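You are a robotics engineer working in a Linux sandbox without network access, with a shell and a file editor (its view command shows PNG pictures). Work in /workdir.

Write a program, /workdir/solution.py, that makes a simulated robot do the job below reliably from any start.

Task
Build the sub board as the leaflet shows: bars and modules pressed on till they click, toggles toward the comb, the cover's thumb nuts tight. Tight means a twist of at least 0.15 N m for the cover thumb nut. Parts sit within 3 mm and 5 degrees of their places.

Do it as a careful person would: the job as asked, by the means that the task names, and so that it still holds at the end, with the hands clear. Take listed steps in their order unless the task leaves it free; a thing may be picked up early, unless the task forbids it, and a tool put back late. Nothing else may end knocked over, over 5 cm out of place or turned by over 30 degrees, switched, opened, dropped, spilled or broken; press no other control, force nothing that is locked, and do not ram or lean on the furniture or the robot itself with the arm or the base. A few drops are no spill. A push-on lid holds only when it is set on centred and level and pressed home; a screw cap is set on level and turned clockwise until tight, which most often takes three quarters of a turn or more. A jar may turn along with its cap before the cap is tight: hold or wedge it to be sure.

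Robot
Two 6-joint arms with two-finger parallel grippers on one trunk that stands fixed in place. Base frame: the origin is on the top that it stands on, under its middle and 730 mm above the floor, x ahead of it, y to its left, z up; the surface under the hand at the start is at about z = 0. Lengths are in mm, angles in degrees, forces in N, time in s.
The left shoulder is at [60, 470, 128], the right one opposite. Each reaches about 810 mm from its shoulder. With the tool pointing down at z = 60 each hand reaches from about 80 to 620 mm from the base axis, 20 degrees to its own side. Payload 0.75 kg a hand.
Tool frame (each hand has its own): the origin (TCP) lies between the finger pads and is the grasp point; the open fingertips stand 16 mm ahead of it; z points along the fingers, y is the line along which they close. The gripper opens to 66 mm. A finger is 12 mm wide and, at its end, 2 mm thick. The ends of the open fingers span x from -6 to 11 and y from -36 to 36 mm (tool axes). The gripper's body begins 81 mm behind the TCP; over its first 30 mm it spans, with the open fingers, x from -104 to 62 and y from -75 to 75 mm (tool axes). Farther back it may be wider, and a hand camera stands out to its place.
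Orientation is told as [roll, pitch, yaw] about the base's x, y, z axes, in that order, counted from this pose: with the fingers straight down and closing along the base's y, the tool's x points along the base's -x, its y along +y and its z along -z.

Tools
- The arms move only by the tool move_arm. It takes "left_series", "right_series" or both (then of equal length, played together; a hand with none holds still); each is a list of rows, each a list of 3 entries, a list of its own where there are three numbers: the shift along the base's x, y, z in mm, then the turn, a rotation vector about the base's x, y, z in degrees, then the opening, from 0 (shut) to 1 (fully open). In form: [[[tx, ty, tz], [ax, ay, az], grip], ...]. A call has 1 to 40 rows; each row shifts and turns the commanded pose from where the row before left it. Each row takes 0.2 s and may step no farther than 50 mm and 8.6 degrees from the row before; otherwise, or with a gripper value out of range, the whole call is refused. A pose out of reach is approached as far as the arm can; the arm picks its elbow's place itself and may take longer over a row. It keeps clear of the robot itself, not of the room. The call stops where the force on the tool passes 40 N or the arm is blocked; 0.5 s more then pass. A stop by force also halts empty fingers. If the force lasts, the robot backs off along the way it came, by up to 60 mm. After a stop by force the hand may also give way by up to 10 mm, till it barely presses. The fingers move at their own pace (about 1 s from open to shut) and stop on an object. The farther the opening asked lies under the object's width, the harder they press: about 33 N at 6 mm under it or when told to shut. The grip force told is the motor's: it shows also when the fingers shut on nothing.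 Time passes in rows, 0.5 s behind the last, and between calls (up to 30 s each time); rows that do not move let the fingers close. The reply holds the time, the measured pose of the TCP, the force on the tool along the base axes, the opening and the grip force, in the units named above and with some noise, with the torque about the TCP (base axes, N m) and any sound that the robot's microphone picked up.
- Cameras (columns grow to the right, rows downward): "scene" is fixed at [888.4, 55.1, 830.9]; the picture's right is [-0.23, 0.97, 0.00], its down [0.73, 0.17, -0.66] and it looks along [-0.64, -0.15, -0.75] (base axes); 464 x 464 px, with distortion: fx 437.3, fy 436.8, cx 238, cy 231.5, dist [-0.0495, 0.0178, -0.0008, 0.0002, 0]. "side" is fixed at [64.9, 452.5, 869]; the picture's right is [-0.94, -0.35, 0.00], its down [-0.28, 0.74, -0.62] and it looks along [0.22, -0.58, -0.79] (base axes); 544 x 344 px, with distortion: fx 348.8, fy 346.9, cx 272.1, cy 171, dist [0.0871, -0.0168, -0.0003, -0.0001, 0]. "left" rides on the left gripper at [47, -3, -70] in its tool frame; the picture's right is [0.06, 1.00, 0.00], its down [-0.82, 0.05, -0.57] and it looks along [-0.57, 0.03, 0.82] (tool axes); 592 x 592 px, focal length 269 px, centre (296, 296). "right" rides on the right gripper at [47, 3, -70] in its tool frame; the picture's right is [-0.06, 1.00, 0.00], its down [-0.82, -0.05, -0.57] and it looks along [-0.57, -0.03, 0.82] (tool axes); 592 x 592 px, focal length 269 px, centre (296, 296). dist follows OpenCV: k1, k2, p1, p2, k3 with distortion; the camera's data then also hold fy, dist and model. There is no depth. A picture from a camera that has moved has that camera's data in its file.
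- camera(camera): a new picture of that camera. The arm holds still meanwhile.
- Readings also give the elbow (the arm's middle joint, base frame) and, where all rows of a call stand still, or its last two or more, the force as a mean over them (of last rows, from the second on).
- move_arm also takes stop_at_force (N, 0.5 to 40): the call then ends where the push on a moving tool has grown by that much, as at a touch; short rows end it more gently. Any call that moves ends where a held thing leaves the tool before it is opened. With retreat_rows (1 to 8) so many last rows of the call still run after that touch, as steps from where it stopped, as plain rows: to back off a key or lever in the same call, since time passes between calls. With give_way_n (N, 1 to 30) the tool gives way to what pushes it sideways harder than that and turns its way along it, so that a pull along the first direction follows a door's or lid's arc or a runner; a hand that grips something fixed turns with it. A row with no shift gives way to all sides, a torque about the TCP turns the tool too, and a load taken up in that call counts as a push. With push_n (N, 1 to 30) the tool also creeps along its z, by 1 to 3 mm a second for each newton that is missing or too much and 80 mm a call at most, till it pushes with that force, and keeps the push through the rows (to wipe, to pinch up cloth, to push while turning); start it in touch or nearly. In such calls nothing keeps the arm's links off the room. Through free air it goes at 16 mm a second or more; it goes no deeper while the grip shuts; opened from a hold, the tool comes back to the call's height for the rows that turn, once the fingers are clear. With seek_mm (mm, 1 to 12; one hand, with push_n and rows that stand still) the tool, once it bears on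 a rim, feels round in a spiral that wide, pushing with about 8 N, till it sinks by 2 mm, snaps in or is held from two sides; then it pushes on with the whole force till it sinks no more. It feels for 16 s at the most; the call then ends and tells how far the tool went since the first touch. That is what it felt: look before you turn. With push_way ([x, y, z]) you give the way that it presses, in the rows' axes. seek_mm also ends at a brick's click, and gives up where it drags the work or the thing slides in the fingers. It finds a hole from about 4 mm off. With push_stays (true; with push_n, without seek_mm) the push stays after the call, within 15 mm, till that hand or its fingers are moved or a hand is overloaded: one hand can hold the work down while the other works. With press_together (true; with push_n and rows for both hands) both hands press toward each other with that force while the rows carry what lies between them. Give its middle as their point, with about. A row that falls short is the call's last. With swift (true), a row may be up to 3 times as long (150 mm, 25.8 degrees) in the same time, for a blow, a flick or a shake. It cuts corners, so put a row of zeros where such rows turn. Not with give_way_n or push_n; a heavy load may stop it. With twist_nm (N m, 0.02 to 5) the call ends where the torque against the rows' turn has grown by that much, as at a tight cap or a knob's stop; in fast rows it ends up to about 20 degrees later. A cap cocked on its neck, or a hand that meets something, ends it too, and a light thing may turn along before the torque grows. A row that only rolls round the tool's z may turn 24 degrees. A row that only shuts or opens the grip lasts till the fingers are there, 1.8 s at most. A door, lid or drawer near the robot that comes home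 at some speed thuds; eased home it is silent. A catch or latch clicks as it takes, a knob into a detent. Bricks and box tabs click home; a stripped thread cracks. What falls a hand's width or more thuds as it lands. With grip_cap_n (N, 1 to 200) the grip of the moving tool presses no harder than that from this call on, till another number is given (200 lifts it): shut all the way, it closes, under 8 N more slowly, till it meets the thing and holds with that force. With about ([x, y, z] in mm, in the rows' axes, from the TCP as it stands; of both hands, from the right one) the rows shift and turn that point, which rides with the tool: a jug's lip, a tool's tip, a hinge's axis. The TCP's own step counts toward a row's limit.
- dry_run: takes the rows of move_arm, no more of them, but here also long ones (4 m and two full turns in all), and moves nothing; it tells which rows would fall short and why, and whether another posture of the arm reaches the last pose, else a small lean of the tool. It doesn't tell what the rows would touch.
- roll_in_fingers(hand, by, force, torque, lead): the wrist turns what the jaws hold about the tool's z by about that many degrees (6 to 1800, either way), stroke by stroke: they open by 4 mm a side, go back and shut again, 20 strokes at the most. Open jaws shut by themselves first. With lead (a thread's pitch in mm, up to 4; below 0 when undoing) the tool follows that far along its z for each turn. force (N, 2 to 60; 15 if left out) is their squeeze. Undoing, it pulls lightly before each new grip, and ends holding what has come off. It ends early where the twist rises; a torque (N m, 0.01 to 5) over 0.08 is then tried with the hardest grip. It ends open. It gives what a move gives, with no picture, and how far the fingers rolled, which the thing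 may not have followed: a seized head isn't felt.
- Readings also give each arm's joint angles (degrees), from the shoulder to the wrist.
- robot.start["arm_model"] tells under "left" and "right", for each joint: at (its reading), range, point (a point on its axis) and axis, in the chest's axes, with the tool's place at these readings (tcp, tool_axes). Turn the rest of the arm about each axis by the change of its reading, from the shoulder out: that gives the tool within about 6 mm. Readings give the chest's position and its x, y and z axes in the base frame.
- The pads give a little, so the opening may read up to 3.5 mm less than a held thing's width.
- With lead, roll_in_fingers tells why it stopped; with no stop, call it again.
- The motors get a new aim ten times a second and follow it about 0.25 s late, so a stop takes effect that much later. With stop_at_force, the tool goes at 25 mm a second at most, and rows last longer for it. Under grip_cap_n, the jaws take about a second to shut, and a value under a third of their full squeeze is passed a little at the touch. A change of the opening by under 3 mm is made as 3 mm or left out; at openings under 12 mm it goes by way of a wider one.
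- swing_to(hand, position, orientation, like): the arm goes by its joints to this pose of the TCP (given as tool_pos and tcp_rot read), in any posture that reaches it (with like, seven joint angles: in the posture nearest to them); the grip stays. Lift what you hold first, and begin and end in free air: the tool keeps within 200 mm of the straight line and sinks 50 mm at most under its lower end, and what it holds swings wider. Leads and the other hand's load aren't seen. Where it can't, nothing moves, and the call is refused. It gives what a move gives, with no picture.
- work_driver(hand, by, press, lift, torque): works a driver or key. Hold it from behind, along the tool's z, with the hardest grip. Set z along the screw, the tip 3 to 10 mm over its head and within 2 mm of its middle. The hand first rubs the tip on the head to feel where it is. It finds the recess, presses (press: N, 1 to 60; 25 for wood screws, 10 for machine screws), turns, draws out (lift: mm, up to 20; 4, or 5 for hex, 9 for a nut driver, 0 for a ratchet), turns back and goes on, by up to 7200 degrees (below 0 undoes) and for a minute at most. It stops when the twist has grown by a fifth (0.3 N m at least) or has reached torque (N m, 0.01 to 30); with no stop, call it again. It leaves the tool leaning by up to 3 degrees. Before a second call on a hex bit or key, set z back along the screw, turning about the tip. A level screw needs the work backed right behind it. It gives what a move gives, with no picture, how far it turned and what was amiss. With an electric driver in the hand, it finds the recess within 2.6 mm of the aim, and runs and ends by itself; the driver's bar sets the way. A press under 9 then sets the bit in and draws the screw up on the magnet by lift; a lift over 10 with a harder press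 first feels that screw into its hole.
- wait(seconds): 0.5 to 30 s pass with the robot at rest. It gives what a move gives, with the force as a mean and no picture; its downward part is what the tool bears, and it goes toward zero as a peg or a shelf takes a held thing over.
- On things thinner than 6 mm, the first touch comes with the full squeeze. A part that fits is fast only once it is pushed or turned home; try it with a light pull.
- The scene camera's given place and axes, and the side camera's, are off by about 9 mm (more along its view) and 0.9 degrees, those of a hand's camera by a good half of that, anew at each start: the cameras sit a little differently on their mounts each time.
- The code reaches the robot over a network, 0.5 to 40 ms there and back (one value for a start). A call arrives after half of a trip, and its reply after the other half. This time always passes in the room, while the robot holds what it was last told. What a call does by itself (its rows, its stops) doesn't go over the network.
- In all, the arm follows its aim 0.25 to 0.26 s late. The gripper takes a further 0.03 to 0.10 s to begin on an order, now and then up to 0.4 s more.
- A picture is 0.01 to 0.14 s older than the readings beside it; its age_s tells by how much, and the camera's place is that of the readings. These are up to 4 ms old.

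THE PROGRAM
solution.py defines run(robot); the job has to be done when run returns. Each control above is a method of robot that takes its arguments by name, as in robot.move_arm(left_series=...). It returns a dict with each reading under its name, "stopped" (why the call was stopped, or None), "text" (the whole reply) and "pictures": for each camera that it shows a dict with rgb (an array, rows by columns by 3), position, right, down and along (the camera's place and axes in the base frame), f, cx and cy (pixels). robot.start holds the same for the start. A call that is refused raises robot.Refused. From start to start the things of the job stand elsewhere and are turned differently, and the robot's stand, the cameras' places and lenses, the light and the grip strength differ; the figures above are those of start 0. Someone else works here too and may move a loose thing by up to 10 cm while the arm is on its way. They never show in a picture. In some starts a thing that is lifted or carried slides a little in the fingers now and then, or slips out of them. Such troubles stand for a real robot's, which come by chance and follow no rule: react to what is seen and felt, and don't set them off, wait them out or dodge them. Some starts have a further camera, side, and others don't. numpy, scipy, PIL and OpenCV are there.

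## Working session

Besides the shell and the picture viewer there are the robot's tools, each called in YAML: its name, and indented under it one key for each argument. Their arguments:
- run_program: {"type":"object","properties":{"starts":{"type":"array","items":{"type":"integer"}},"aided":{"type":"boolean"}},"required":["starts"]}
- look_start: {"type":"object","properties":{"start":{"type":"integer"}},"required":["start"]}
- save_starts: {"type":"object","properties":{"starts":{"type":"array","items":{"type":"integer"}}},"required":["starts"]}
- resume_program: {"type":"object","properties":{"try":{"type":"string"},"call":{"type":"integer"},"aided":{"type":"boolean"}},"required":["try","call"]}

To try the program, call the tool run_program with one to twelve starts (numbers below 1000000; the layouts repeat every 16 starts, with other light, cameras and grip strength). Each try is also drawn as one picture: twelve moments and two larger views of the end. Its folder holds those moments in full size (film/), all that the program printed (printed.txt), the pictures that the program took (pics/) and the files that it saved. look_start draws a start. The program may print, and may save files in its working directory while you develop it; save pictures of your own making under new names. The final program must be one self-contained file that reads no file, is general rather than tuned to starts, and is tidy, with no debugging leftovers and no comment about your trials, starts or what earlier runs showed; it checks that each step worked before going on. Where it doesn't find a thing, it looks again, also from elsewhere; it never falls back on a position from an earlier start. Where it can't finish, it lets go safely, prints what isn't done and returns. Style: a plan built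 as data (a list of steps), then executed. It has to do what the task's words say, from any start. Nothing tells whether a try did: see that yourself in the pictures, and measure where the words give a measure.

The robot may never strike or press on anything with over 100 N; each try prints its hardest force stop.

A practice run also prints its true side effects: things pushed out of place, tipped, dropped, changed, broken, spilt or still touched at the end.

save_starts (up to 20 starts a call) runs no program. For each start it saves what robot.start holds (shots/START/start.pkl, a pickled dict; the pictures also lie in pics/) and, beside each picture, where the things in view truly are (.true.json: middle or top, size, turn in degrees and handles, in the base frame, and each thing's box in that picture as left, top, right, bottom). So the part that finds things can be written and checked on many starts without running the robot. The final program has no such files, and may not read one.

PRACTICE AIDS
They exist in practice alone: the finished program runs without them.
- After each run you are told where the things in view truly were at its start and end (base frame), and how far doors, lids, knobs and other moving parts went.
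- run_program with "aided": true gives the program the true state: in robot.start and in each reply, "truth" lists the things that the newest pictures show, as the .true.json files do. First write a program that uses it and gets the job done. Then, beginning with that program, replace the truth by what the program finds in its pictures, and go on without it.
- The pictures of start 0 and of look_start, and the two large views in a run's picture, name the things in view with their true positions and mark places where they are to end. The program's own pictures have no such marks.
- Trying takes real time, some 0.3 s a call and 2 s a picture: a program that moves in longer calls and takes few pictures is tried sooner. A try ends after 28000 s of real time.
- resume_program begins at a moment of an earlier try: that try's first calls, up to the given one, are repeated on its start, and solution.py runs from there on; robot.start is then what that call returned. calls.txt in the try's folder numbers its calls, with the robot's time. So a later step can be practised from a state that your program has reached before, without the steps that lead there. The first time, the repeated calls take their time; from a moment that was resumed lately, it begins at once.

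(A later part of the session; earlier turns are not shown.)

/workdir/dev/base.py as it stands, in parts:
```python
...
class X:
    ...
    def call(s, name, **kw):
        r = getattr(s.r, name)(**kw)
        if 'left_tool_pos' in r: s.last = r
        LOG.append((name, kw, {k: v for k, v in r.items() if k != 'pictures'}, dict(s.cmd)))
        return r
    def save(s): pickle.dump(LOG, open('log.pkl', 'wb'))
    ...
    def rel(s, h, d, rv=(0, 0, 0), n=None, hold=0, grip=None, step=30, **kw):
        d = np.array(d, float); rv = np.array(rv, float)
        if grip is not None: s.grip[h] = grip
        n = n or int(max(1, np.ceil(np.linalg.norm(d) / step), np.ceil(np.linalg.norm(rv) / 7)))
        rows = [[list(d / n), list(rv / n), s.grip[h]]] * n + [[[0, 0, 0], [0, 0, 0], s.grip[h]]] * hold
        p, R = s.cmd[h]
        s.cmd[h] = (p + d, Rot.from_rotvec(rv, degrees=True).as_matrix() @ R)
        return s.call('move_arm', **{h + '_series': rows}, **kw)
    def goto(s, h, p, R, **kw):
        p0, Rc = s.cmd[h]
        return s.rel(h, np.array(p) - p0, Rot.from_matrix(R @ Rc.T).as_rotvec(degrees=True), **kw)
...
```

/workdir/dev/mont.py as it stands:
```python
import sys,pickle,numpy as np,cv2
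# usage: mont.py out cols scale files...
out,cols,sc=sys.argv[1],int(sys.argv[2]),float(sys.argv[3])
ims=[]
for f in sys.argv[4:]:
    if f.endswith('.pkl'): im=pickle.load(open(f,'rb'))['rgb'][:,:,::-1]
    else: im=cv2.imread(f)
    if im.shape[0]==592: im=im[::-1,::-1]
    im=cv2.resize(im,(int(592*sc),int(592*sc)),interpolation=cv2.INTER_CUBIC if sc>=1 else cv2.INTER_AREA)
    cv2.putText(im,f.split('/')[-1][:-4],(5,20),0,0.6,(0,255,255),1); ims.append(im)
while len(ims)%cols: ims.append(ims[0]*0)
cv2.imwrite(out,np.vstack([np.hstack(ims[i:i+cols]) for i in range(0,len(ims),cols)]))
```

View /workdir/v/a.png

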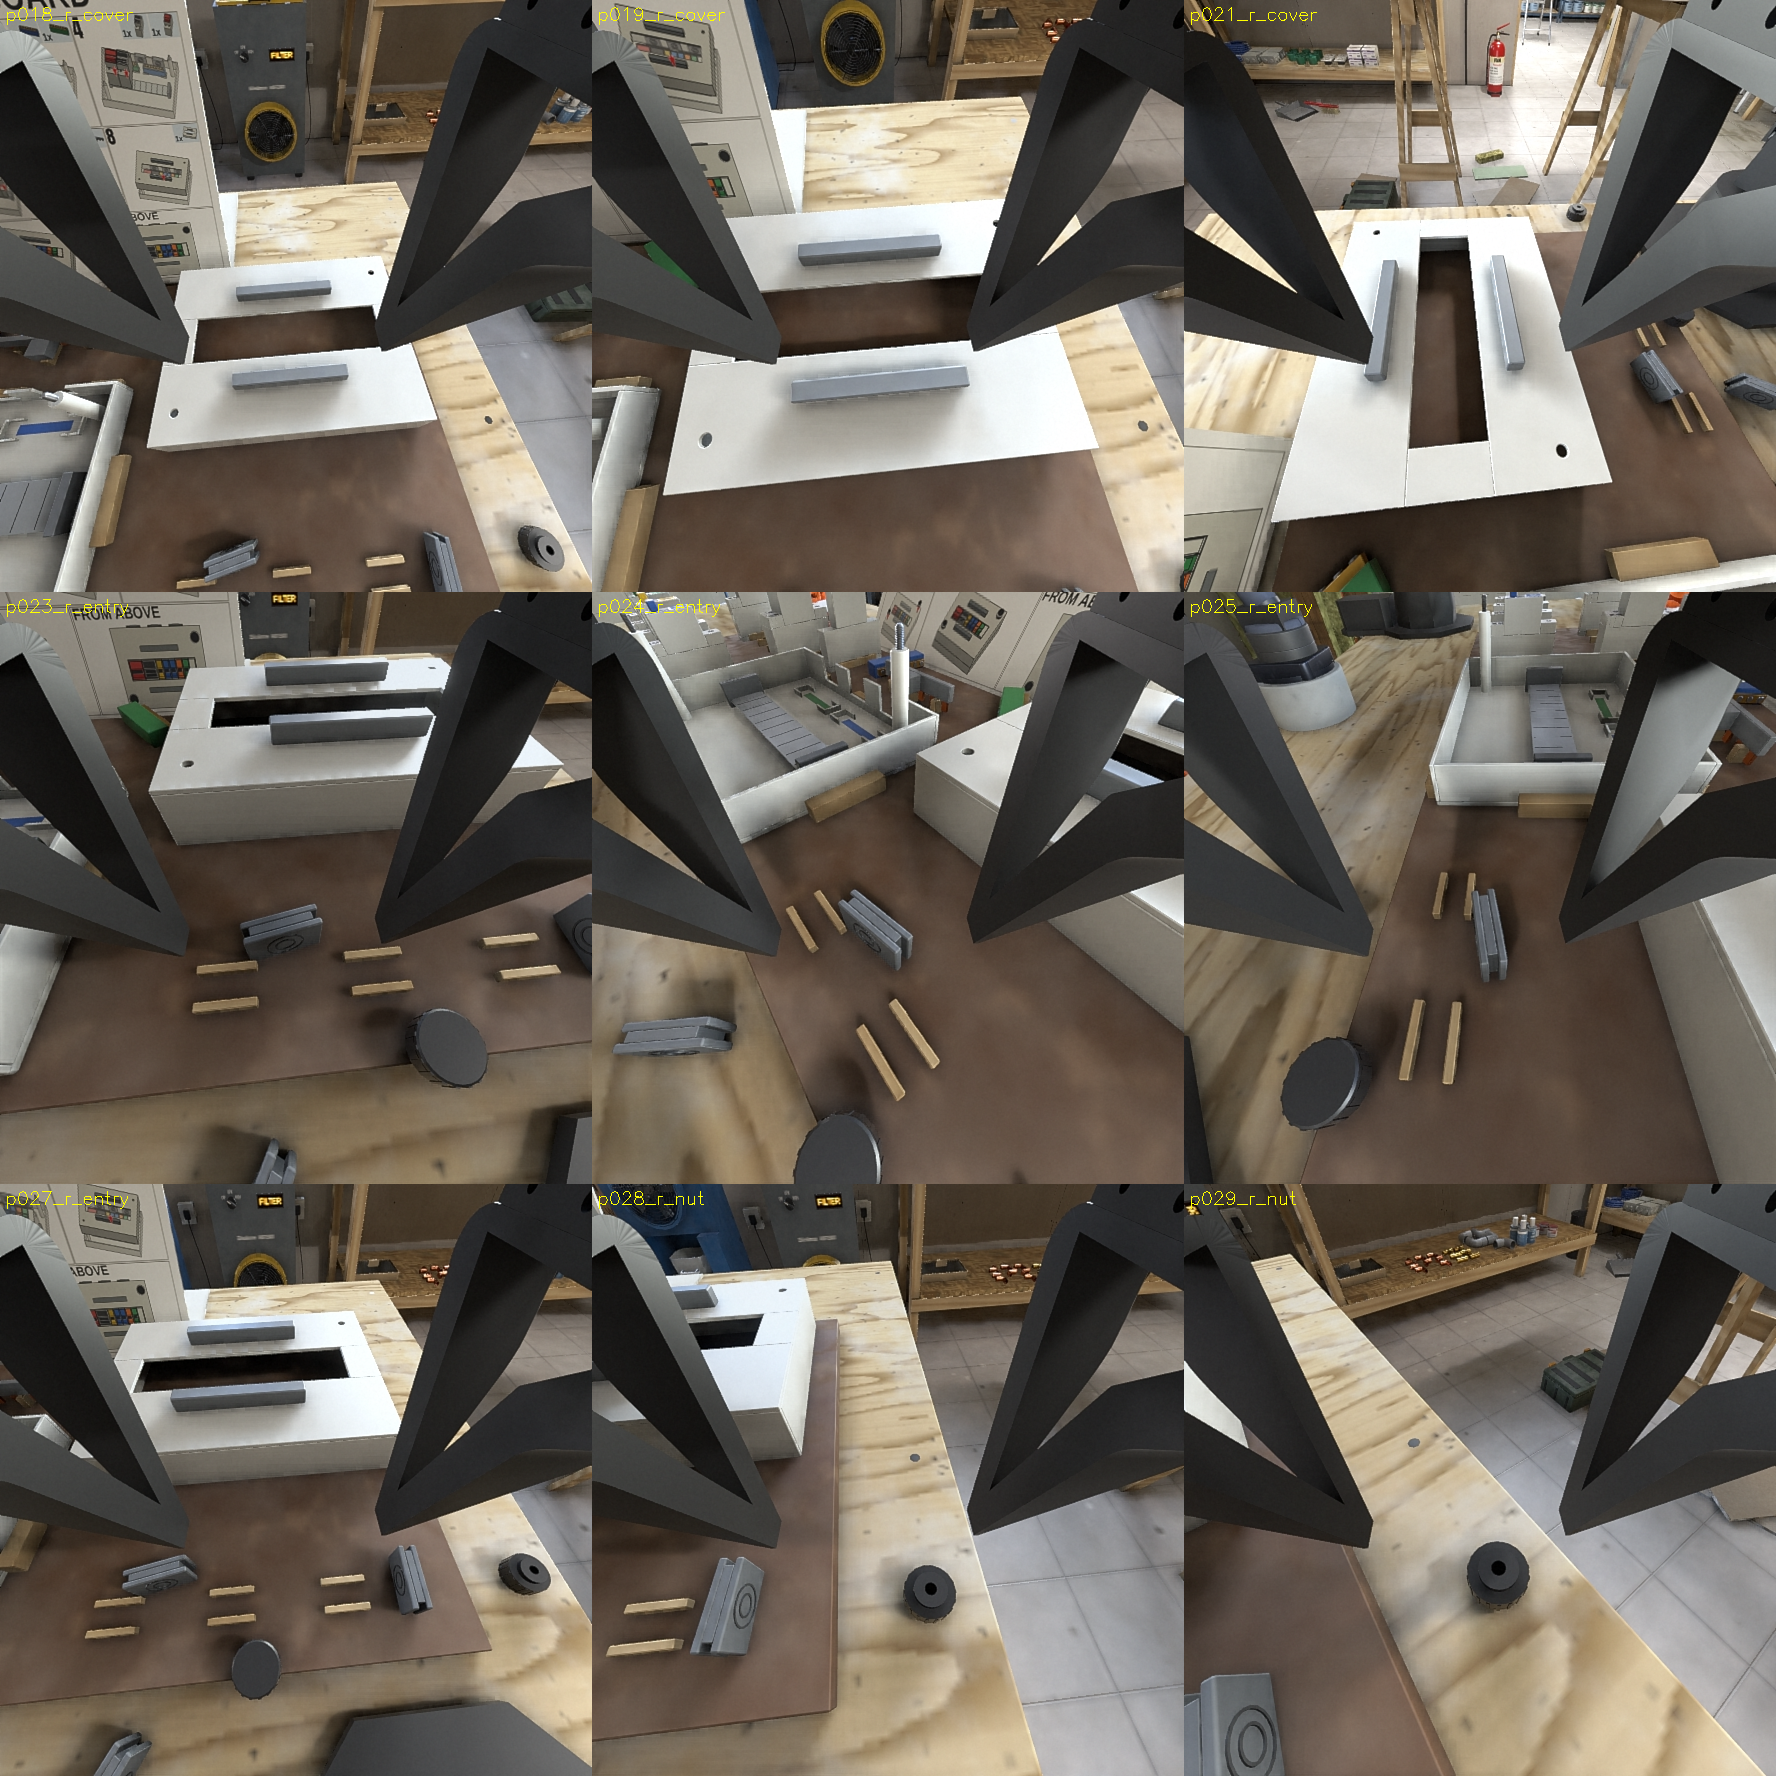

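View /workdir/v/b.png

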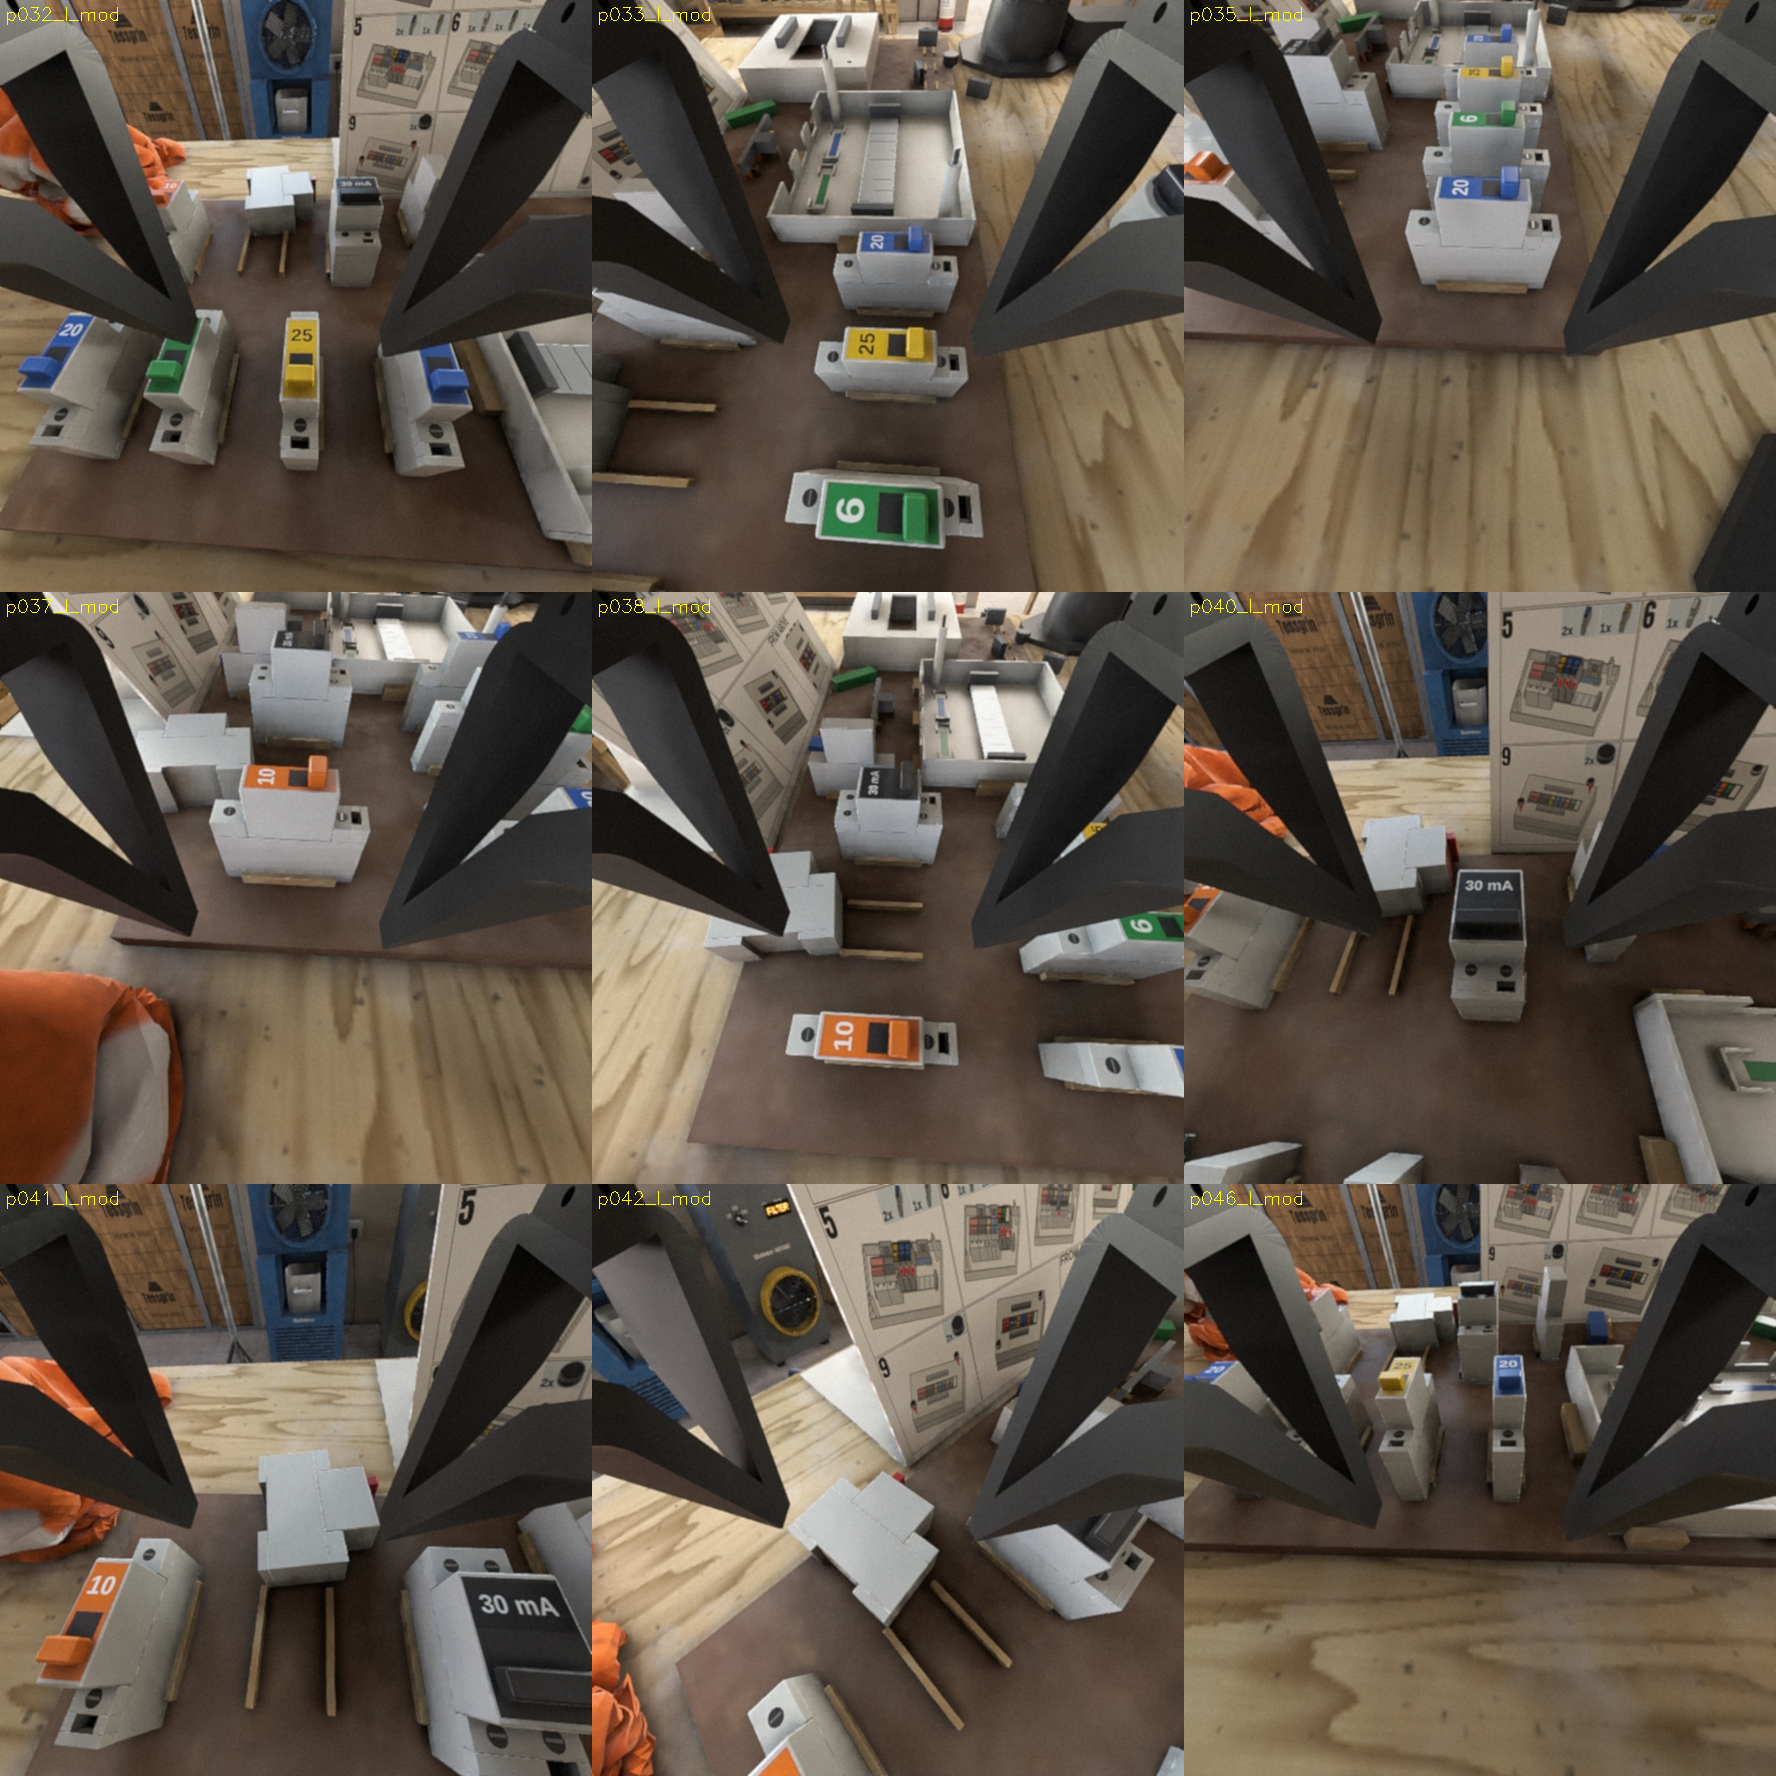

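```bash
cd /workdir
cat > dev/kin0.py <<'EOF'
import numpy as np,pickle
from scipy.spatial.transform import Rotation as Rot
R0 = np.diag([-1.0, 1.0, -1.0])
def rpy(r, p, y): return Rot.from_euler('xyz', [r, p, y], degrees=True).as_matrix() @ R0
def Rz(a): return Rot.from_euler('z',a,degrees=True).as_matrix()
def Ry(a): return Rot.from_euler('y',a,degrees=True).as_matrix()
def Rx(a): return Rot.from_euler('x',a,degrees=True).as_matrix()
P=dict(L1=305.94,a=11.31,L2=300.,L3=199.7,zs=127.9)
def fk(h,q,P=P):
    sg=1 if h=='right' else -1
    S=np.array([60,-470*sg,P['zs']])
    A=Rz(sg*q[0]); B=A@Ry(q[1]+P['a']); C=A@Ry(q[1]+q[2])
    W=S+B[:,2]*P['L1']+C[:,2]*P['L2']
    D=C@Rz(sg*q[3])@Ry(q[4])@Rz(sg*q[5])
    return W+D[:,2]*P['L3'],D
def ik(h,p,R,P=P):
    sg=1 if h=='right' else -1
    S=np.array([60,-470*sg,P['zs']])
    W=p-R[:,2]*P['L3']-S
    q1=np.degrees(np.arctan2(W[1],W[0])); r=np.hypot(W[0],W[1]); d=np.linalg.norm(W)
    L1,L2=P['L1'],P['L2']
    e=np.arccos(np.clip((d*d-L1*L1-L2*L2)/(2*L1*L2),-1,1))
    b=np.arctan2(r,W[2])-np.arctan2(L2*np.sin(e),L1+L2*np.cos(e))
    q2=np.degrees(b)-P['a']; q4=np.degrees(b+e)-q2
    M=(Rz(q1)@Ry(q2+q4)).T@R
    a,b,c=Rot.from_matrix(M).as_euler('ZYZ',degrees=True)
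    return np.array([sg*q1,q2,q4,sg*a,b,sg*c])
if __name__=='__main__':
    np.set_printoptions(precision=2,suppress=True,linewidth=200)
    L=pickle.load(open('runs/004_start0/log.pkl','rb'))
    prev={}
    for name,kw,r,cmd in L:
        if name!='move_arm': continue
        h='left' if 'left_series' in kw else 'right'
        q=np.delete(r[h+'_joint angles'],2)
        p,R=fk(h,q)
        qc=ik(h,*cmd[h])
        e=p-r[h+'_tool_pos']; er=Rot.from_matrix(R@rpy(*r[h+'_tcp_rot']).T).as_rotvec(degrees=True)
        print(h[0],np.round(e,1),np.round(er,1),'q',np.round(q),'dir',np.sign(qc-prev.get(h,qc)).astype(int),'q-qc',q-qc)
        prev[h]=qc
EOF
python3 dev/kin0.py
```

```text
l [-0.2 -0.3 -0.3] [ 0.1  0.  -0.1] q [47. -3. 93.  0. 91. 47.] dir [0 0 0 0 0 0] q-qc [-0.31  0.71 -1.72  0.25  1.22 -0.3 ]
r [ 0.  -0.  -0.5] [-0.   0.1  0.1] q [62.  9. 79. -0. 93. 62.] dir [0 0 0 0 0 0] q-qc [-0.18 -0.35  0.79 -0.4   0.07 -0.18]
r [ 0.   0.5 -0. ] [-0.   0.1  0.1] q [53. 18. 78. 11. 93. 53.] dir [-1  1 -1  1  1 -1] q-qc [ 0.14 -0.1   0.62 -0.84 -0.32  0.1 ]
r [ 0.3  0.1 -0.1] [-0.   0.   0.1] q [61. 14. 94. -0. 73. 61.] dir [ 1 -1  1 -1 -1  1] q-qc [ 0.05  1.22 -0.18 -0.2   0.36  0.05]
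r [ 0.1  0.6 -0.3] [ 0.  -0.   0.1] q [54. 19. 88. -0. 74. 54.] dir [-1  1 -1 -1  1 -1] q-qc [ 0.24 -0.32  0.91 -0.2   0.01  0.34]
r [ 0.5  0.5 -0.2] [ 0.  -0.   0.1] q [56. 28. 80. -0. 73. 56.] dir [ 1  1 -1  1 -1  1] q-qc [ 0.12 -0.8   1.49 -0.3  -0.1   0.32]
r [ 0.   0.1 -0.1] [-0.   0.1  0. ] q [52. 21. 93. -0. 68. 52.] dir [-1 -1  1 -1 -1 -1] q-qc [ 0.45  0.96 -0.13 -0.3   0.26  0.85]
r [0.5 0.1 0.1] [-0.   0.1  0.1] q [52. 18. 88. -0. 76. 52.] dir [ 0 -1 -1  1  1  0] q-qc [ 0.45  1.31  0.58 -0.3  -0.29  0.65]
r [ 0.1  0.1 -0.7] [-0.1  0.2  0.1] q [ 50.   6.  99.   1.  76. -40.] dir [-1 -1  1  1 -1 -1] q-qc [-0.09  1.34 -0.43  0.6   0.19 -0.19]
r [ 0.3 -0.1 -0.2] [-0.1 -0.  -0. ] q [ 50.  19.  85.   1.  76. -41.] dir [-1  1 -1 -1  1 -1] q-qc [-0.04 -0.05  0.64  0.6   0.12 -0.14]
r [ 0.3  0.3 -0.4] [-0.  -0.   0.1] q [ 57.  20.  85.   0.  75. -33.] dir [ 1  1  1 -1 -1  1] q-qc [-0.32 -0.03 -0.03  0.5   0.16 -0.62]
r [ 0.1  0.5 -0.4] [0.  0.  0.1] q [ 56.  16.  82.   1.  84. -79.] dir [-1 -1 -1  1  1 -1] q-qc [-0.31  1.63  0.25  0.8   0.51 -0.41]
r [-0.2  0.5 -0.8] [-0.1  0.   0.1] q [  53.   20.   79.    0.   84. -127.] dir [-1  1 -1 -1 -1 -1] q-qc [-0.03  0.98 -0.93  0.4   1.95 -0.03]
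r [ 0.6  0.2 -0.3] [-0.1 -0.1  0. ] q [  47.   30.   70.    0.   82. -133.] dir [-1  1 -1 -1 -1 -1] q-qc [ 0.06  1.13 -0.67  0.2   1.74  0.26]
r [ 0.3  0.3 -0.1] [ 0.1 -0.   0. ] q [ 46.  30.  68.   1.  84. -44.] dir [ 0 -1 -1  1  1  1] q-qc [-0.24  1.74  0.47  0.7   0.19 -0.64]
r [ 0.6  0.5 -0.4] [-0.  0.  0.] q [ 40.  27.  81.   1.  74. -50.] dir [-1 -1  1  1 -1 -1] q-qc [-0.21  1.96 -0.91  0.7   0.75 -0.31]
r [ 0.3  0.2 -0. ] [ 0.1  0.  -0.1] q [46. 32. 73. -0. 76. 46.] dir [ 1  1 -1 -1  1  1] q-qc [ 0.03 -0.    0.83 -0.2  -0.43  0.03]
r [ 0.1  0.2 -0.5] [-0.1  0.   0.1] q [35. 28. 81. -0. 72. 35.] dir [-1 -1  1  0 -1 -1] q-qc [ 0.2   1.39  0.44 -0.2  -0.43  0.4 ]
r [0.3 0.2 0.2] [-0.   0.   0.2] q [ 35.  24.  79.   0.  79. -10.] dir [ 1 -1 -1  1  1 -1] q-qc [-0.19  1.29  1.21  0.2  -0.8  -0.29]
r [0.3 0.7 0.2] [0.1 0.  0.1] q [ 20. -13. 104.   0.  89.  19.] dir [-1 -1  1 -1  1  1] q-qc [ 0.04  0.56 -0.1   0.1  -0.36 -0.46]
r [ 0.3 -0.2 -0.2] [0. 0. 0.] q [ 16.   3. 102.   3.  85.  15.] dir [-1  1 -1  1 -1 -1] q-qc [ 0.2  -0.42  0.82 -0.04  0.04  0.07]
r [0.4 0.3 0.2] [0.  0.  0.1] q [ 22. -15. 126.   0.  70.  22.] dir [ 1 -1  1 -1 -1  1] q-qc [-0.21  0.58 -0.12  0.2  -0.06 -0.11]
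r [ 0.6  0.4 -0.1] [ 0. -0.  0.] q [ 27.   5.  96.  -1.  80. 117.] dir [ 1  1 -1  1  1  1] q-qc [ 0.53  0.24  0.25 -0.7   0.52  0.53]
r [0.6 0.1 0.2] [ 0.  0. -0.] q [ 42. -22. 131.  -0.  71.  42.] dir [ 1 -1  1 -1 -1 -1] q-qc [ 0.38  0.16 -0.1  -0.5   0.14  0.88]
r [0.1 0.1 0.2] [-0.  -0.   0.1] q [ 42. -17. 138.  -0.  58.  42.] dir [ 0  1  1  0 -1 -1] q-qc [ 0.38 -0.69 -0.55 -0.5   0.94  0.58]
r [0.5 0.2 0.5] [-0.  -0.   0.1] q [ 37. -16. 139.   1.  57. -23.] dir [-1  1 -1  1 -1 -1] q-qc [-0.47 -0.45  0.19  0.6   0.26 -0.87]
r [0.5 0.4 0.4] [-0.   0.   0.1] q [ 37. -16. 139.   1.  57. -63.] dir [ 0  0  0  1  0 -1] q-qc [-0.47 -0.35  0.19  0.9   0.36 -0.97]
r [-0.   0.6  0. ] [ 0.  -0.   0.1] q [ 57. -21. 143.   1.  58. -44.] dir [ 1 -1  1  1  1  1] q-qc [-0.29 -0.11 -0.27  0.8   0.48 -0.89]
r [0.  0.3 0. ] [0.  0.1 0.1] q [ 22. -30. 137.   0.  73.  22.] dir [-1 -1 -1 -1  1  1] q-qc [ 0.65 -0.66  0.88  0.1   0.18  0.25]
r [ 0.6 -0.1  0.3] [-0.  -0.   0.1] q [-22. -25. 143.   0.  61. -22.] dir [-1  1  1  1 -1 -1] q-qc [-0.65 -0.5  -0.19  0.5   0.29 -1.05]
r [ 0.2  0.  -0.2] [0.1 0.1 0. ] q [-27. -19. 145.   0.  53.   3.] dir [-1  1  1 -1 -1  1] q-qc [-0.03 -0.48 -0.34  0.3   0.61 -0.53]
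r [ 0.2  0.  -0.2] [-0.1  0.1  0.1] q [ 16. -21. 112.  -0.  90.  16.] dir [ 1 -1 -1 -1  1  1] q-qc [ 0.24 -0.28  0.88 -0.1  -0.39  0.24]
l [ 0.3 -0.2 -0.5] [-0.   0.1 -0.1] q [59. -4. 99.  0. 85. 59.] dir [ 1 -1  1  1 -1  1] q-qc [-0.52  0.1  -1.19  0.2   1.08 -0.62]
l [ 0.2 -0.2 -0.1] [ 0.   0.  -0.1] q [ 59.   3. 102.   0.  74.  59.] dir [-1  1  1  0 -1 -1] q-qc [ 0.06 -1.23 -0.34  0.2   0.86 -0.14]
l [ 0.2 -0.3  0.2] [ 0.1 -0.1 -0.1] q [ 57.   5. 100.   1.  75. -33.] dir [-1  1 -1 -1  1 -1] q-qc [-0.55 -0.45 -0.34  1.3   1.69 -0.55]
l [-0.1 -0.2 -0.1] [ 0.   0.1 -0. ] q [ 38. -15. 123.   1.  73. -53.] dir [-1 -1  1  1 -1 -1] q-qc [-0.64  0.7  -1.79  1.2   2.49 -0.84]
l [ 0.2 -0.4  0.1] [-0.  -0.  -0.1] q [ 32. -16. 133.   1.  64. -58.] dir [-1  1  1  0 -1 -1] q-qc [-0.64 -0.17 -1.46  1.2   2.94 -1.04]
l [ 0.4 -0.  -0.3] [ 0.1  0.1 -0.1] q [ 35.  -0. 108.   1.  74. -56.] dir [ 1  1 -1  0  1  1] q-qc [-0.57  0.3  -0.88  1.1   1.98 -0.87]
l [ 0.4 -0.2  0.2] [ 0.  0. -0.] q [ 21.   8. 106.   1.  68. -69.] dir [-1  1 -1  0 -1 -1] q-qc [-0.81  0.04 -0.83  1.    2.7  -1.01]
l [ 0.3 -0.2 -0.5] [ 0.   0.  -0.1] q [ 34.  14.  88.   1.  79. -56.] dir [ 1  1 -1 -1  1  1] q-qc [-0.39 -0.22 -0.24  1.1   1.95 -0.79]
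l [ 0.6 -0.4  0.1] [ 0.  -0.1  0. ] q [ 43.  25.  71.   1.  85. -47.] dir [ 1  1 -1  1  1  1] q-qc [-0.28 -0.19 -0.3   1.1   1.69 -0.58]
l [ 0.   0.  -0.3] [0.  0.1 0.1] q [48. 25. 73.  0. 83. 48.] dir [ 1  1  1  1 -1  1] q-qc [-0.01 -0.45  0.65  0.4   0.2  -0.31]
l [-0.  -0.2 -0.5] [ 0.   0.1 -0. ] q [36. 24. 75.  0. 82. 36.] dir [-1 -1  1  1 -1 -1] q-qc [-0.18  0.56  0.31  0.4   0.23 -0.08]
l [ 0.9  0.3 -0.4] [ 0.1 -0.   0. ] q [ 34.  27.  69.   1.  85. -10.] dir [-1  1 -1 -1  1 -1] q-qc [-0.59 -0.2  -0.2   1.3   1.3  -0.39]
l [ 0.  -0.6  0.2] [-0.  -0.  -0.1] q [50. 37. 51.  1. 91. 20.] dir [ 1  1 -1 -1  1  1] q-qc [-0.43 -0.82  0.99  1.1  -0.17 -0.83]
l [-0.4 -0.3 -0.1] [-0.  -0.  -0.1] q [65. 36. 50.  1. 95.  5.] dir [ 1 -1  1  1  1 -1] q-qc [-0.22  1.46 -1.38  1.1   1.42 -0.32]
l [-0.4 -0.4 -0.1] [-0.1  0.  -0.1] q [78. 26. 68. -0. 87. 78.] dir [ 1 -1  1  1 -1  1] q-qc [ 0.11  0.86 -0.22 -0.2  -0.05 -0.19]
l [-0.2 -0.3 -0.5] [ 0.   0.  -0.2] q [ 75.   9. 102.  -0.  70.  75.] dir [-1 -1  1 -1 -1 -1] q-qc [ 0.12  0.38 -0.35 -0.2   0.37  0.22]
l [ 0.1 -0.2  0.2] [ 0.  0. -0.] q [ 70.  -9. 122.  -0.  67.  70.] dir [-1 -1  1  0 -1 -1] q-qc [ 0.02 -0.24 -0.93 -0.1   1.17  0.12]
l [ 0.1 -0.6  0.3] [-0.1  0.  -0.1] q [ 35. -13. 103.   1.  90.  35.] dir [-1 -1 -1  1  1 -1] q-qc [-0.11 -0.39 -0.29  0.6   0.38 -0.01]
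```

```bash
cd /workdir; cat > dev/e3.py <<'EOF'
def run(robot):
    x = X(robot)
    x.rel('left', [0,200,0], hold=1)
    R='right'
    x.goto(R,[300,-110,160],rpy(0,0,90),hold=1)
    for i in range(3): x.rel(R,[0,0,0])
    for ax in range(3):
        e=np.eye(3)[ax]
        for sgn,n in ((1,8),(-1,16),(1,8)):
            for i in range(n): x.rel(R,e*sgn)
    # dither
    for rep in range(3):
        x.rel(R,[0,0,20]); x.rel(R,[0,0,-20])
        rows=[]
        prev=np.zeros(3)
        for k in range(12):
            a=5*(1-k/11); c=np.array([1,1,1.])*a*(-1)**k
            rows.append([list(c-prev),[0,0,0],1.0]); prev=c
        x.call('move_arm',right_series=rows)
    for n in (1,2,4,10,20):
        x.rel(R,[0,0,20],n=n); x.rel(R,[0,0,-20],n=n)
    x.rel(R,[0,0,-20],stop_at_force=15); x.rel(R,[0,0,0]); x.rel(R,[0,0,20])
    x.call('wait',seconds=3)
    x.save()
EOF
cat dev/base.py dev/e3.py > solution.py
```

```text
(no output)
```

run_program:
  starts: [0]

```text
start 0: the program ran to its end; ended at 120 s after 124 calls; force stops 0; side effects: none; picture: runs/005_start0/film.png
truly, at the start (base frame, mm): comb busbar middle [426.0, -113.0, 30.0], turned -90.0 degrees; cable entry middle [149.0, -305.0, 12.0], turned -32.0 degrees; cable entry middle [243.0, -320.0, 27.0], turned 101.0 degrees; cable entry middle [226.0, -472.0, 27.0], turned -3.0 degrees; sub board cover middle [408.0, -373.0, 43.0], turned -90.0 degrees; main switch middle [484.0, 183.0, 33.0], turned -83.0 degrees; earth leakage breaker middle [408.0, 112.0, 55.0], turned -90.0 degrees; twenty five amp breaker middle [263.0, 152.0, 55.0], turned -90.0 degrees; twenty amp breaker middle [263.0, 277.0, 55.0], turned -90.0 degrees; twenty amp breaker middle [263.0, 87.0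, 55.0], turned -90.0 degrees; ten amp breaker middle [408.0, 272.0, 55.0], turned -90.0 degrees; six amp breaker middle [263.0, 215.0, 55.0], turned -90.0 degrees; blank module middle [448.0, 37.0, 51.0], turned -90.0 degrees; earth bar middle [479.0, -207.0, 22.0], turned 37.0 degrees; neutral bar middle [474.0, -29.0, 22.0], turned -9.0 degrees; cover thumb nut middle [226.0, -560.0, 9.0], turned 144.0 degrees
truly, at the end (base frame, mm): comb busbar middle [426.0, -113.0, 30.0], turned -90.0 degrees; cable entry middle [149.0, -305.0, 12.0], turned -32.0 degrees; cable entry middle [243.0, -320.0, 27.0], turned 101.0 degrees; cable entry middle [226.0, -472.0, 27.0], turned -3.0 degrees; sub board cover middle [408.0, -373.0, 43.0], turned -90.0 degrees; main switch middle [484.0, 183.0, 33.0], turned -83.0 degrees; earth leakage breaker middle [408.0, 112.0, 55.0], turned -90.0 degrees; twenty five amp breaker middle [263.0, 152.0, 55.0], turned -90.0 degrees; twenty amp breaker middle [263.0, 277.0, 55.0], turned -90.0 degrees; twenty amp breaker middle [263.0, 87.0, 55.0], turned -90.0 degrees; ten amp breaker middle [408.0, 272.0, 55.0], turned -90.0 degrees; six amp breaker middle [263.0, 215.0, 55.0], turned -90.0 degrees; blank module middle [448.0, 37.0, 51.0], turned -90.0 degrees; earth bar middle [479.0, -207.0, 22.0], turned 37.0 degrees; neutral bar middle [474.0, -29.0, 22.0], turned -9.0 degrees; cover thumb nut middle [226.0, -560.0, 9.0], turned 144.0 degrees
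```

```bash
cd /workdir; cat > dev/an3.py <<'EOF'
import sys; sys.path.insert(0,'dev')
from kin0 import *
np.set_printoptions(precision=1,suppress=True,linewidth=200)
L=pickle.load(open(sys.argv[1],'rb'))
for i,(name,kw,r,cmd) in enumerate(L):
    h='right'
    if i<1 or (5<i<101 and i%2==1): continue
    q=np.delete(r[h+'_joint angles'],2); qc=ik(h,*cmd[h]); q=ik(h,np.array(r[h+'_tool_pos']),rpy(*r[h+'_tcp_rot']))
    print(i,cmd[h][0]-[300,-110,160],np.array(r[h+'_tool_pos'])-[300,-110,160],np.array(r[h+'_tcp_rot']),' '.join('%5.2f'%v for v in q-qc),np.array(r[h+'_ft_force']).round().astype(int))
EOF
python3 dev/an3.py runs/005_start0/log.pkl
```

```text
1 [0. 0. 0.] [-2.  -6.  -3.2] [ 1.   0.4 90. ] -0.51 -0.49  1.33  0.61  0.05 -0.59 [-5 -7 -2]
2 [0. 0. 0.] [-1.9 -5.9 -3.1] [ 1.   0.4 90. ] -0.51 -0.46  1.28  0.61  0.08 -0.60 [-5 -7 -2]
3 [0. 0. 0.] [-1.8 -5.7 -3. ] [ 1.   0.3 90. ] -0.53 -0.48  1.28  0.66  0.01 -0.63 [-4 -8 -1]
4 [0. 0. 0.] [-1.7 -5.6 -2.9] [ 1.   0.3 90. ] -0.53 -0.45  1.23  0.66  0.04 -0.63 [-4 -5 -1]
5 [1. 0. 0.] [-1.7 -5.5 -2.9] [ 1.   0.3 90. ] -0.42 -0.55  1.36  0.66 -0.00 -0.51 [-4 -7 -1]
6 [2. 0. 0.] [-0.2 -3.1 -2.5] [ 0.8  0.1 90.1] -0.27 -0.31  0.93  0.61 -0.09 -0.46 [-5 -7 -3]
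8 [4. 0. 0.] [ 1.4 -1.4 -2.5] [ 0.8  0.1 90.2] -0.10 -0.08  0.60  0.61  0.01 -0.38 [-6 -7 -3]
10 [6. 0. 0.] [ 4.1 -1.8 -2.8] [ 0.8  0.1 90.2] -0.20 -0.06  0.63  0.61 -0.03 -0.49 [-6 -8 -4]
12 [8. 0. 0.] [ 5.2 -2.1 -2.7] [ 0.8  0.1 90.2] -0.13 -0.21  0.83  0.60 -0.08 -0.41 [-6 -7 -3]
14 [6. 0. 0.] [ 5.3 -2.  -2.6] [ 0.8  0.1 90.2] -0.35  0.04  0.45  0.60  0.05 -0.63 [-2 -3 -1]
16 [4. 0. 0.] [ 5.1 -1.8 -2.6] [ 0.8  0.1 90.2] -0.53  0.27  0.11  0.60  0.16 -0.81 [-1 -1 -1]
18 [2. 0. 0.] [ 3.2 -0.6 -2.5] [ 0.8  0.1 90.2] -0.45  0.47 -0.20  0.61  0.27 -0.74 [2 3 2]
20 [0. 0. 0.] [ 0.6 -0.5 -4.9] [ 1.   0.3 90.1] -0.41  0.68 -0.04  0.66  0.17 -0.60 [5 7 2]
22 [-2.  0.  0.] [-0.3  0.  -5.1] [ 1.   0.4 90.1] -0.47  0.94 -0.38  0.61  0.33 -0.65 [4 7 2]
24 [-4.  0.  0.] [-3.4  0.7 -6.4] [ 1.1  0.6 90.2] -0.28  1.12 -0.39  0.59  0.38 -0.57 [6 7 2]
26 [-6.  0.  0.] [-5.1  0.1 -7.8] [ 1.3  0.8 90.2] -0.39  1.29 -0.35  0.65  0.45 -0.68 [ 6 10  2]
28 [-8.  0.  0.] [-7.  -0.2 -7.4] [ 1.2  0.7 90.2] -0.41  1.14 -0.21  0.62  0.32 -0.70 [ 6 10  2]
30 [-6.  0.  0.] [-7.2 -0.4 -7.7] [ 1.2  0.7 90.2] -0.18  0.88  0.21  0.62  0.15 -0.47 [5 8 2]
32 [-4.  0.  0.] [-5.4 -1.5 -7.3] [ 1.2  0.6 90.2] -0.26  0.62  0.52  0.67  0.03 -0.56 [ 1  2 -1]
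34 [-2.  0.  0.] [-4.2 -1.9 -6.6] [ 1.2  0.6 90.2] -0.20  0.44  0.64  0.67  0.08 -0.50 [-3 -4 -4]
36 [0. 0. 0.] [-3.3 -1.6 -5.8] [ 1.1  0.5 90.2] -0.05  0.25  0.76  0.64  0.02 -0.34 [-3 -5 -3]
38 [0. 2. 0.] [-2.3 -0.4 -3.3] [ 0.9  0.2 90.2] -0.22 -0.09  0.77  0.64 -0.01 -0.51 [-5 -7 -3]
40 [0. 4. 0.] [-1.6  1.  -3.3] [ 0.8  0.1 90.2] -0.32 -0.21  0.95  0.61 -0.21 -0.61 [-5 -8 -2]
42 [0. 6. 0.] [-1.2  3.2 -3.3] [ 0.8  0.1 90.2] -0.35 -0.14  0.84  0.61 -0.18 -0.64 [-5 -8 -2]
44 [0. 8. 0.] [-1.   5.4 -3.9] [ 0.8  0.1 90.2] -0.36 -0.07  0.86  0.62 -0.26 -0.64 [-6 -9 -3]
46 [0. 6. 0.] [-1.2  5.5 -3.8] [ 0.8  0.1 90.2] -0.18  0.25  0.36  0.62 -0.09 -0.47 [-1 -1 -2]
48 [0. 4. 0.] [-1.4  4.2 -5.3] [ 1.   0.4 90.2] -0.11  0.64  0.09  0.62  0.16 -0.39 [4 8 2]
50 [0. 2. 0.] [-0.9  3.5 -5.9] [ 1.   0.4 90.2] -0.07  0.92 -0.21  0.61  0.18 -0.36 [3 6 2]
52 [0. 0. 0.] [-1.7  0.9 -9.4] [ 1.3  0.8 90.2] -0.04  1.19  0.09  0.64  0.12 -0.33 [7 9 0]
54 [ 0. -2.  0.] [ -1.7  -0.3 -10.1] [ 1.3  0.8 90.2]  0.02  1.34  0.00  0.64  0.05 -0.27 [6 9 1]
56 [ 0. -4.  0.] [-0.1 -2.4 -9. ] [ 1.2  0.7 90.1] -0.15  1.37 -0.25  0.60  0.13 -0.33 [ 6 10  1]
58 [ 0. -6.  0.] [-0.6 -4.9 -8.4] [ 1.3  0.7 90.2] -0.17  1.26 -0.19  0.68  0.24 -0.46 [5 9 1]
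60 [ 0. -8.  0.] [-0.3 -7.3 -9.1] [ 1.3  0.7 90.2] -0.23  1.25 -0.04  0.68  0.10 -0.53 [ 7 10  1]
62 [ 0. -6.  0.] [-0.5 -7.6 -8.4] [ 1.3  0.7 90.2] -0.38  0.84  0.42  0.68  0.05 -0.68 [-2 -2 -4]
64 [ 0. -4.  0.] [-0.5 -6.9 -7.5] [ 1.2  0.6 90.2] -0.46  0.50  0.73  0.65 -0.06 -0.76 [-3 -4 -4]
66 [ 0. -2.  0.] [-0.7 -4.9 -4.6] [ 1.   0.3 90.2] -0.44  0.14  0.69  0.66 -0.02 -0.74 [-4 -7 -4]
68 [0. 0. 0.] [-0.3 -2.9 -3.1] [ 0.8  0.1 90.1] -0.46 -0.05  0.68  0.61 -0.09 -0.65 [-4 -7 -1]
70 [0. 0. 2.] [-0.2 -2.6 -1.4] [ 0.9  0.1 90.1] -0.49  0.05  0.59  0.69 -0.05 -0.69 [-5 -7 -3]
72 [0. 0. 4.] [-0.9 -3.3 -1.4] [ 1.   0.4 90.1] -0.42  0.12  0.87  0.61 -0.10 -0.60 [-3 -6 -4]
74 [0. 0. 6.] [-1.  -2.7  0.7] [ 1.   0.4 90.1] -0.37  0.20  0.74  0.61 -0.04 -0.54 [-3 -6 -5]
76 [0. 0. 8.] [-0.7 -2.5  3.4] [ 1.   0.3 90.1] -0.41  0.18  0.63  0.66  0.00 -0.59 [-4 -6 -3]
78 [0. 0. 6.] [-0.8 -2.1  3.6] [ 1.   0.3 90.1] -0.37  0.18  0.20  0.66  0.43 -0.55 [ 0 -1  0]
80 [0. 0. 4.] [ 0.  -0.9  3.5] [ 0.7 -0.1 90.1] -0.36  0.08 -0.01  0.64  0.25 -0.54 [1 2 2]
82 [0. 0. 2.] [ 0.5 -0.2  2.1] [ 0.6 -0.3 90.1] -0.38  0.08 -0.13  0.67  0.14 -0.57 [2 1 4]
84 [0. 0. 0.] [ 0.1 -0.9  0.3] [ 0.7 -0.2 90.1] -0.40  0.01 -0.07  0.70  0.29 -0.59 [2 3 3]
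86 [ 0.  0. -2.] [ 0.  -0.7 -1.3] [ 0.6 -0.2 90.1] -0.33 -0.02 -0.11  0.62  0.30 -0.52 [2 3 4]
88 [ 0.  0. -4.] [-0.4 -0.2 -3. ] [ 0.6 -0.3 90.1] -0.28 -0.05 -0.12  0.67  0.26 -0.48 [1 2 4]
90 [ 0.  0. -6.] [-0.2  0.1 -5.1] [ 0.5 -0.4 90.1] -0.27 -0.07 -0.07  0.65  0.09 -0.47 [0 1 4]
92 [ 0.  0. -8.] [-0.2  0.  -6.9] [ 0.5 -0.4 90.1] -0.27 -0.09 -0.08  0.65  0.12 -0.48 [2 1 4]
94 [ 0.  0. -6.] [-0.3 -0.1 -7.3] [ 0.5 -0.4 90.1] -0.27 -0.04  0.32  0.65 -0.32 -0.48 [1 1 2]
96 [ 0.  0. -4.] [-1.2 -1.3 -7.1] [ 0.7  0.  90.1] -0.23  0.02  0.57  0.59 -0.20 -0.43 [-2 -3 -2]
98 [ 0.  0. -2.] [-1.2 -2.4 -6.9] [ 0.9  0.2 90.1] -0.34  0.09  0.83  0.64 -0.24 -0.54 [-2 -3 -3]
100 [0. 0. 0.] [-1.2 -2.4 -5.1] [ 1.   0.3 90.2] -0.35  0.18  0.73  0.66 -0.10 -0.65 [-4 -6 -4]
101 [ 0.  0. 20.] [-0.8 -1.4 11.7] [ 1.1  0.5 90.2] -0.31  0.55  0.81  0.63 -0.32 -0.56 [-3 -5 -4]
102 [0. 0. 0.] [-0.4 -0.7 -3.4] [ 0.7 -0.1 90.1] -0.30  0.15  0.44  0.64 -0.28 -0.50 [1 3 3]
103 [0. 0. 0.] [-1.  -0.8 -4.7] [ 1.   0.3 90.1] -0.25  0.45  0.26  0.67  0.10 -0.45 [-1 -1  0]
104 [ 0.  0. 20.] [-1.6 -1.6  9.1] [ 1.4  0.9 90.2] -0.24  0.83  0.91  0.66 -0.20 -0.50 [-1 -2 -4]
105 [0. 0. 0.] [-0.3 -0.8 -3.4] [ 0.9  0.2 90.2] -0.32  0.39  0.09  0.64  0.19 -0.61 [3 6 2]
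106 [0. 0. 0.] [-1.1 -1.7 -5.3] [ 1.   0.4 90.1] -0.28  0.37  0.50  0.61  0.03 -0.47 [2 3 1]
107 [ 0.  0. 20.] [-1.8 -2.   8.5] [ 1.4  1.  90.2] -0.23  0.81  1.05  0.60 -0.24 -0.47 [ 0 -1 -5]
108 [0. 0. 0.] [ 0.  -0.1 -0.9] [ 0.8  0.1 90.2] -0.29  0.37 -0.36  0.61  0.53 -0.57 [4 5 3]
109 [0. 0. 0.] [ 0.6 -1.6 -4.4] [ 1.   0.3 90.1] -0.49  0.48  0.15  0.66  0.18 -0.68 [2 4 2]
110 [ 0.  0. 20.] [-0.9 -3.   8.1] [ 1.6  1.2 90.1] -0.42  0.94  0.93  0.65  0.02 -0.57 [ 1  0 -4]
111 [0. 0. 0.] [ 0.1 -1.7 -3.7] [ 1.   0.4 90.1] -0.42  0.45  0.07  0.61  0.38 -0.60 [5 7 2]
112 [ 0.  0. 20.] [-1.5 -3.8  7.3] [ 1.6  1.2 90.1] -0.42  0.76  1.35  0.65 -0.22 -0.56 [ 0  1 -5]
113 [0. 0. 0.] [ 0.1 -1.5 -2.8] [ 0.9  0.2 90.1] -0.41  0.30  0.10  0.64  0.27 -0.60 [4 6 3]
114 [ 0.  0. 20.] [-0.3 -1.8 11.6] [ 1.3  0.7 90.1] -0.42  0.73  0.56  0.68  0.02 -0.57 [-2 -4 -4]
115 [0. 0. 0.] [ 0.6 -0.5 -1.1] [ 0.8  0.  90.1] -0.41  0.32 -0.25  0.67  0.38 -0.60 [3 3 4]
116 [ 0.  0. 20.] [-0.8 -1.5 11.2] [ 1.3  0.7 90.2] -0.34  0.73  0.63  0.68 -0.06 -0.59 [-1 -4 -4]
117 [0. 0. 0.] [ 0.1 -0.5 -1.7] [ 0.8  0.  90.1] -0.35  0.28 -0.08  0.67  0.25 -0.55 [2 3 3]
118 [ 0.  0. 20.] [-0.8 -1.3 11.8] [ 1.2  0.6 90.2] -0.31  0.66  0.63  0.66 -0.11 -0.56 [-3 -3 -4]
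119 [0. 0. 0.] [-0.8 -1.  -1.7] [ 0.8  0.1 90.1] -0.27  0.16  0.10  0.61  0.27 -0.45 [3 4 3]
120 [  0.   0. -20.] [ -1.7  -2.2 -18.8] [ 0.6 -0.3 90.1] -0.28 -0.52  0.53  0.68  0.08 -0.52 [2 3 3]
121 [  0.   0. -20.] [ -1.6  -2.1 -19.1] [ 0.6 -0.3 90.1] -0.29 -0.48  0.53  0.68  0.04 -0.53 [0 0 3]
122 [0. 0. 0.] [-2.6 -3.3 -8.2] [ 1.2  0.6 90.1] -0.26  0.23  1.26  0.67 -0.32 -0.46 [-3 -4 -4]
123 [0. 0. 0.] [-2.  -2.9 -6.4] [ 1.1  0.5 90.1] -0.29  0.20  0.95  0.64 -0.12 -0.48 [-1 -3 -2]
```

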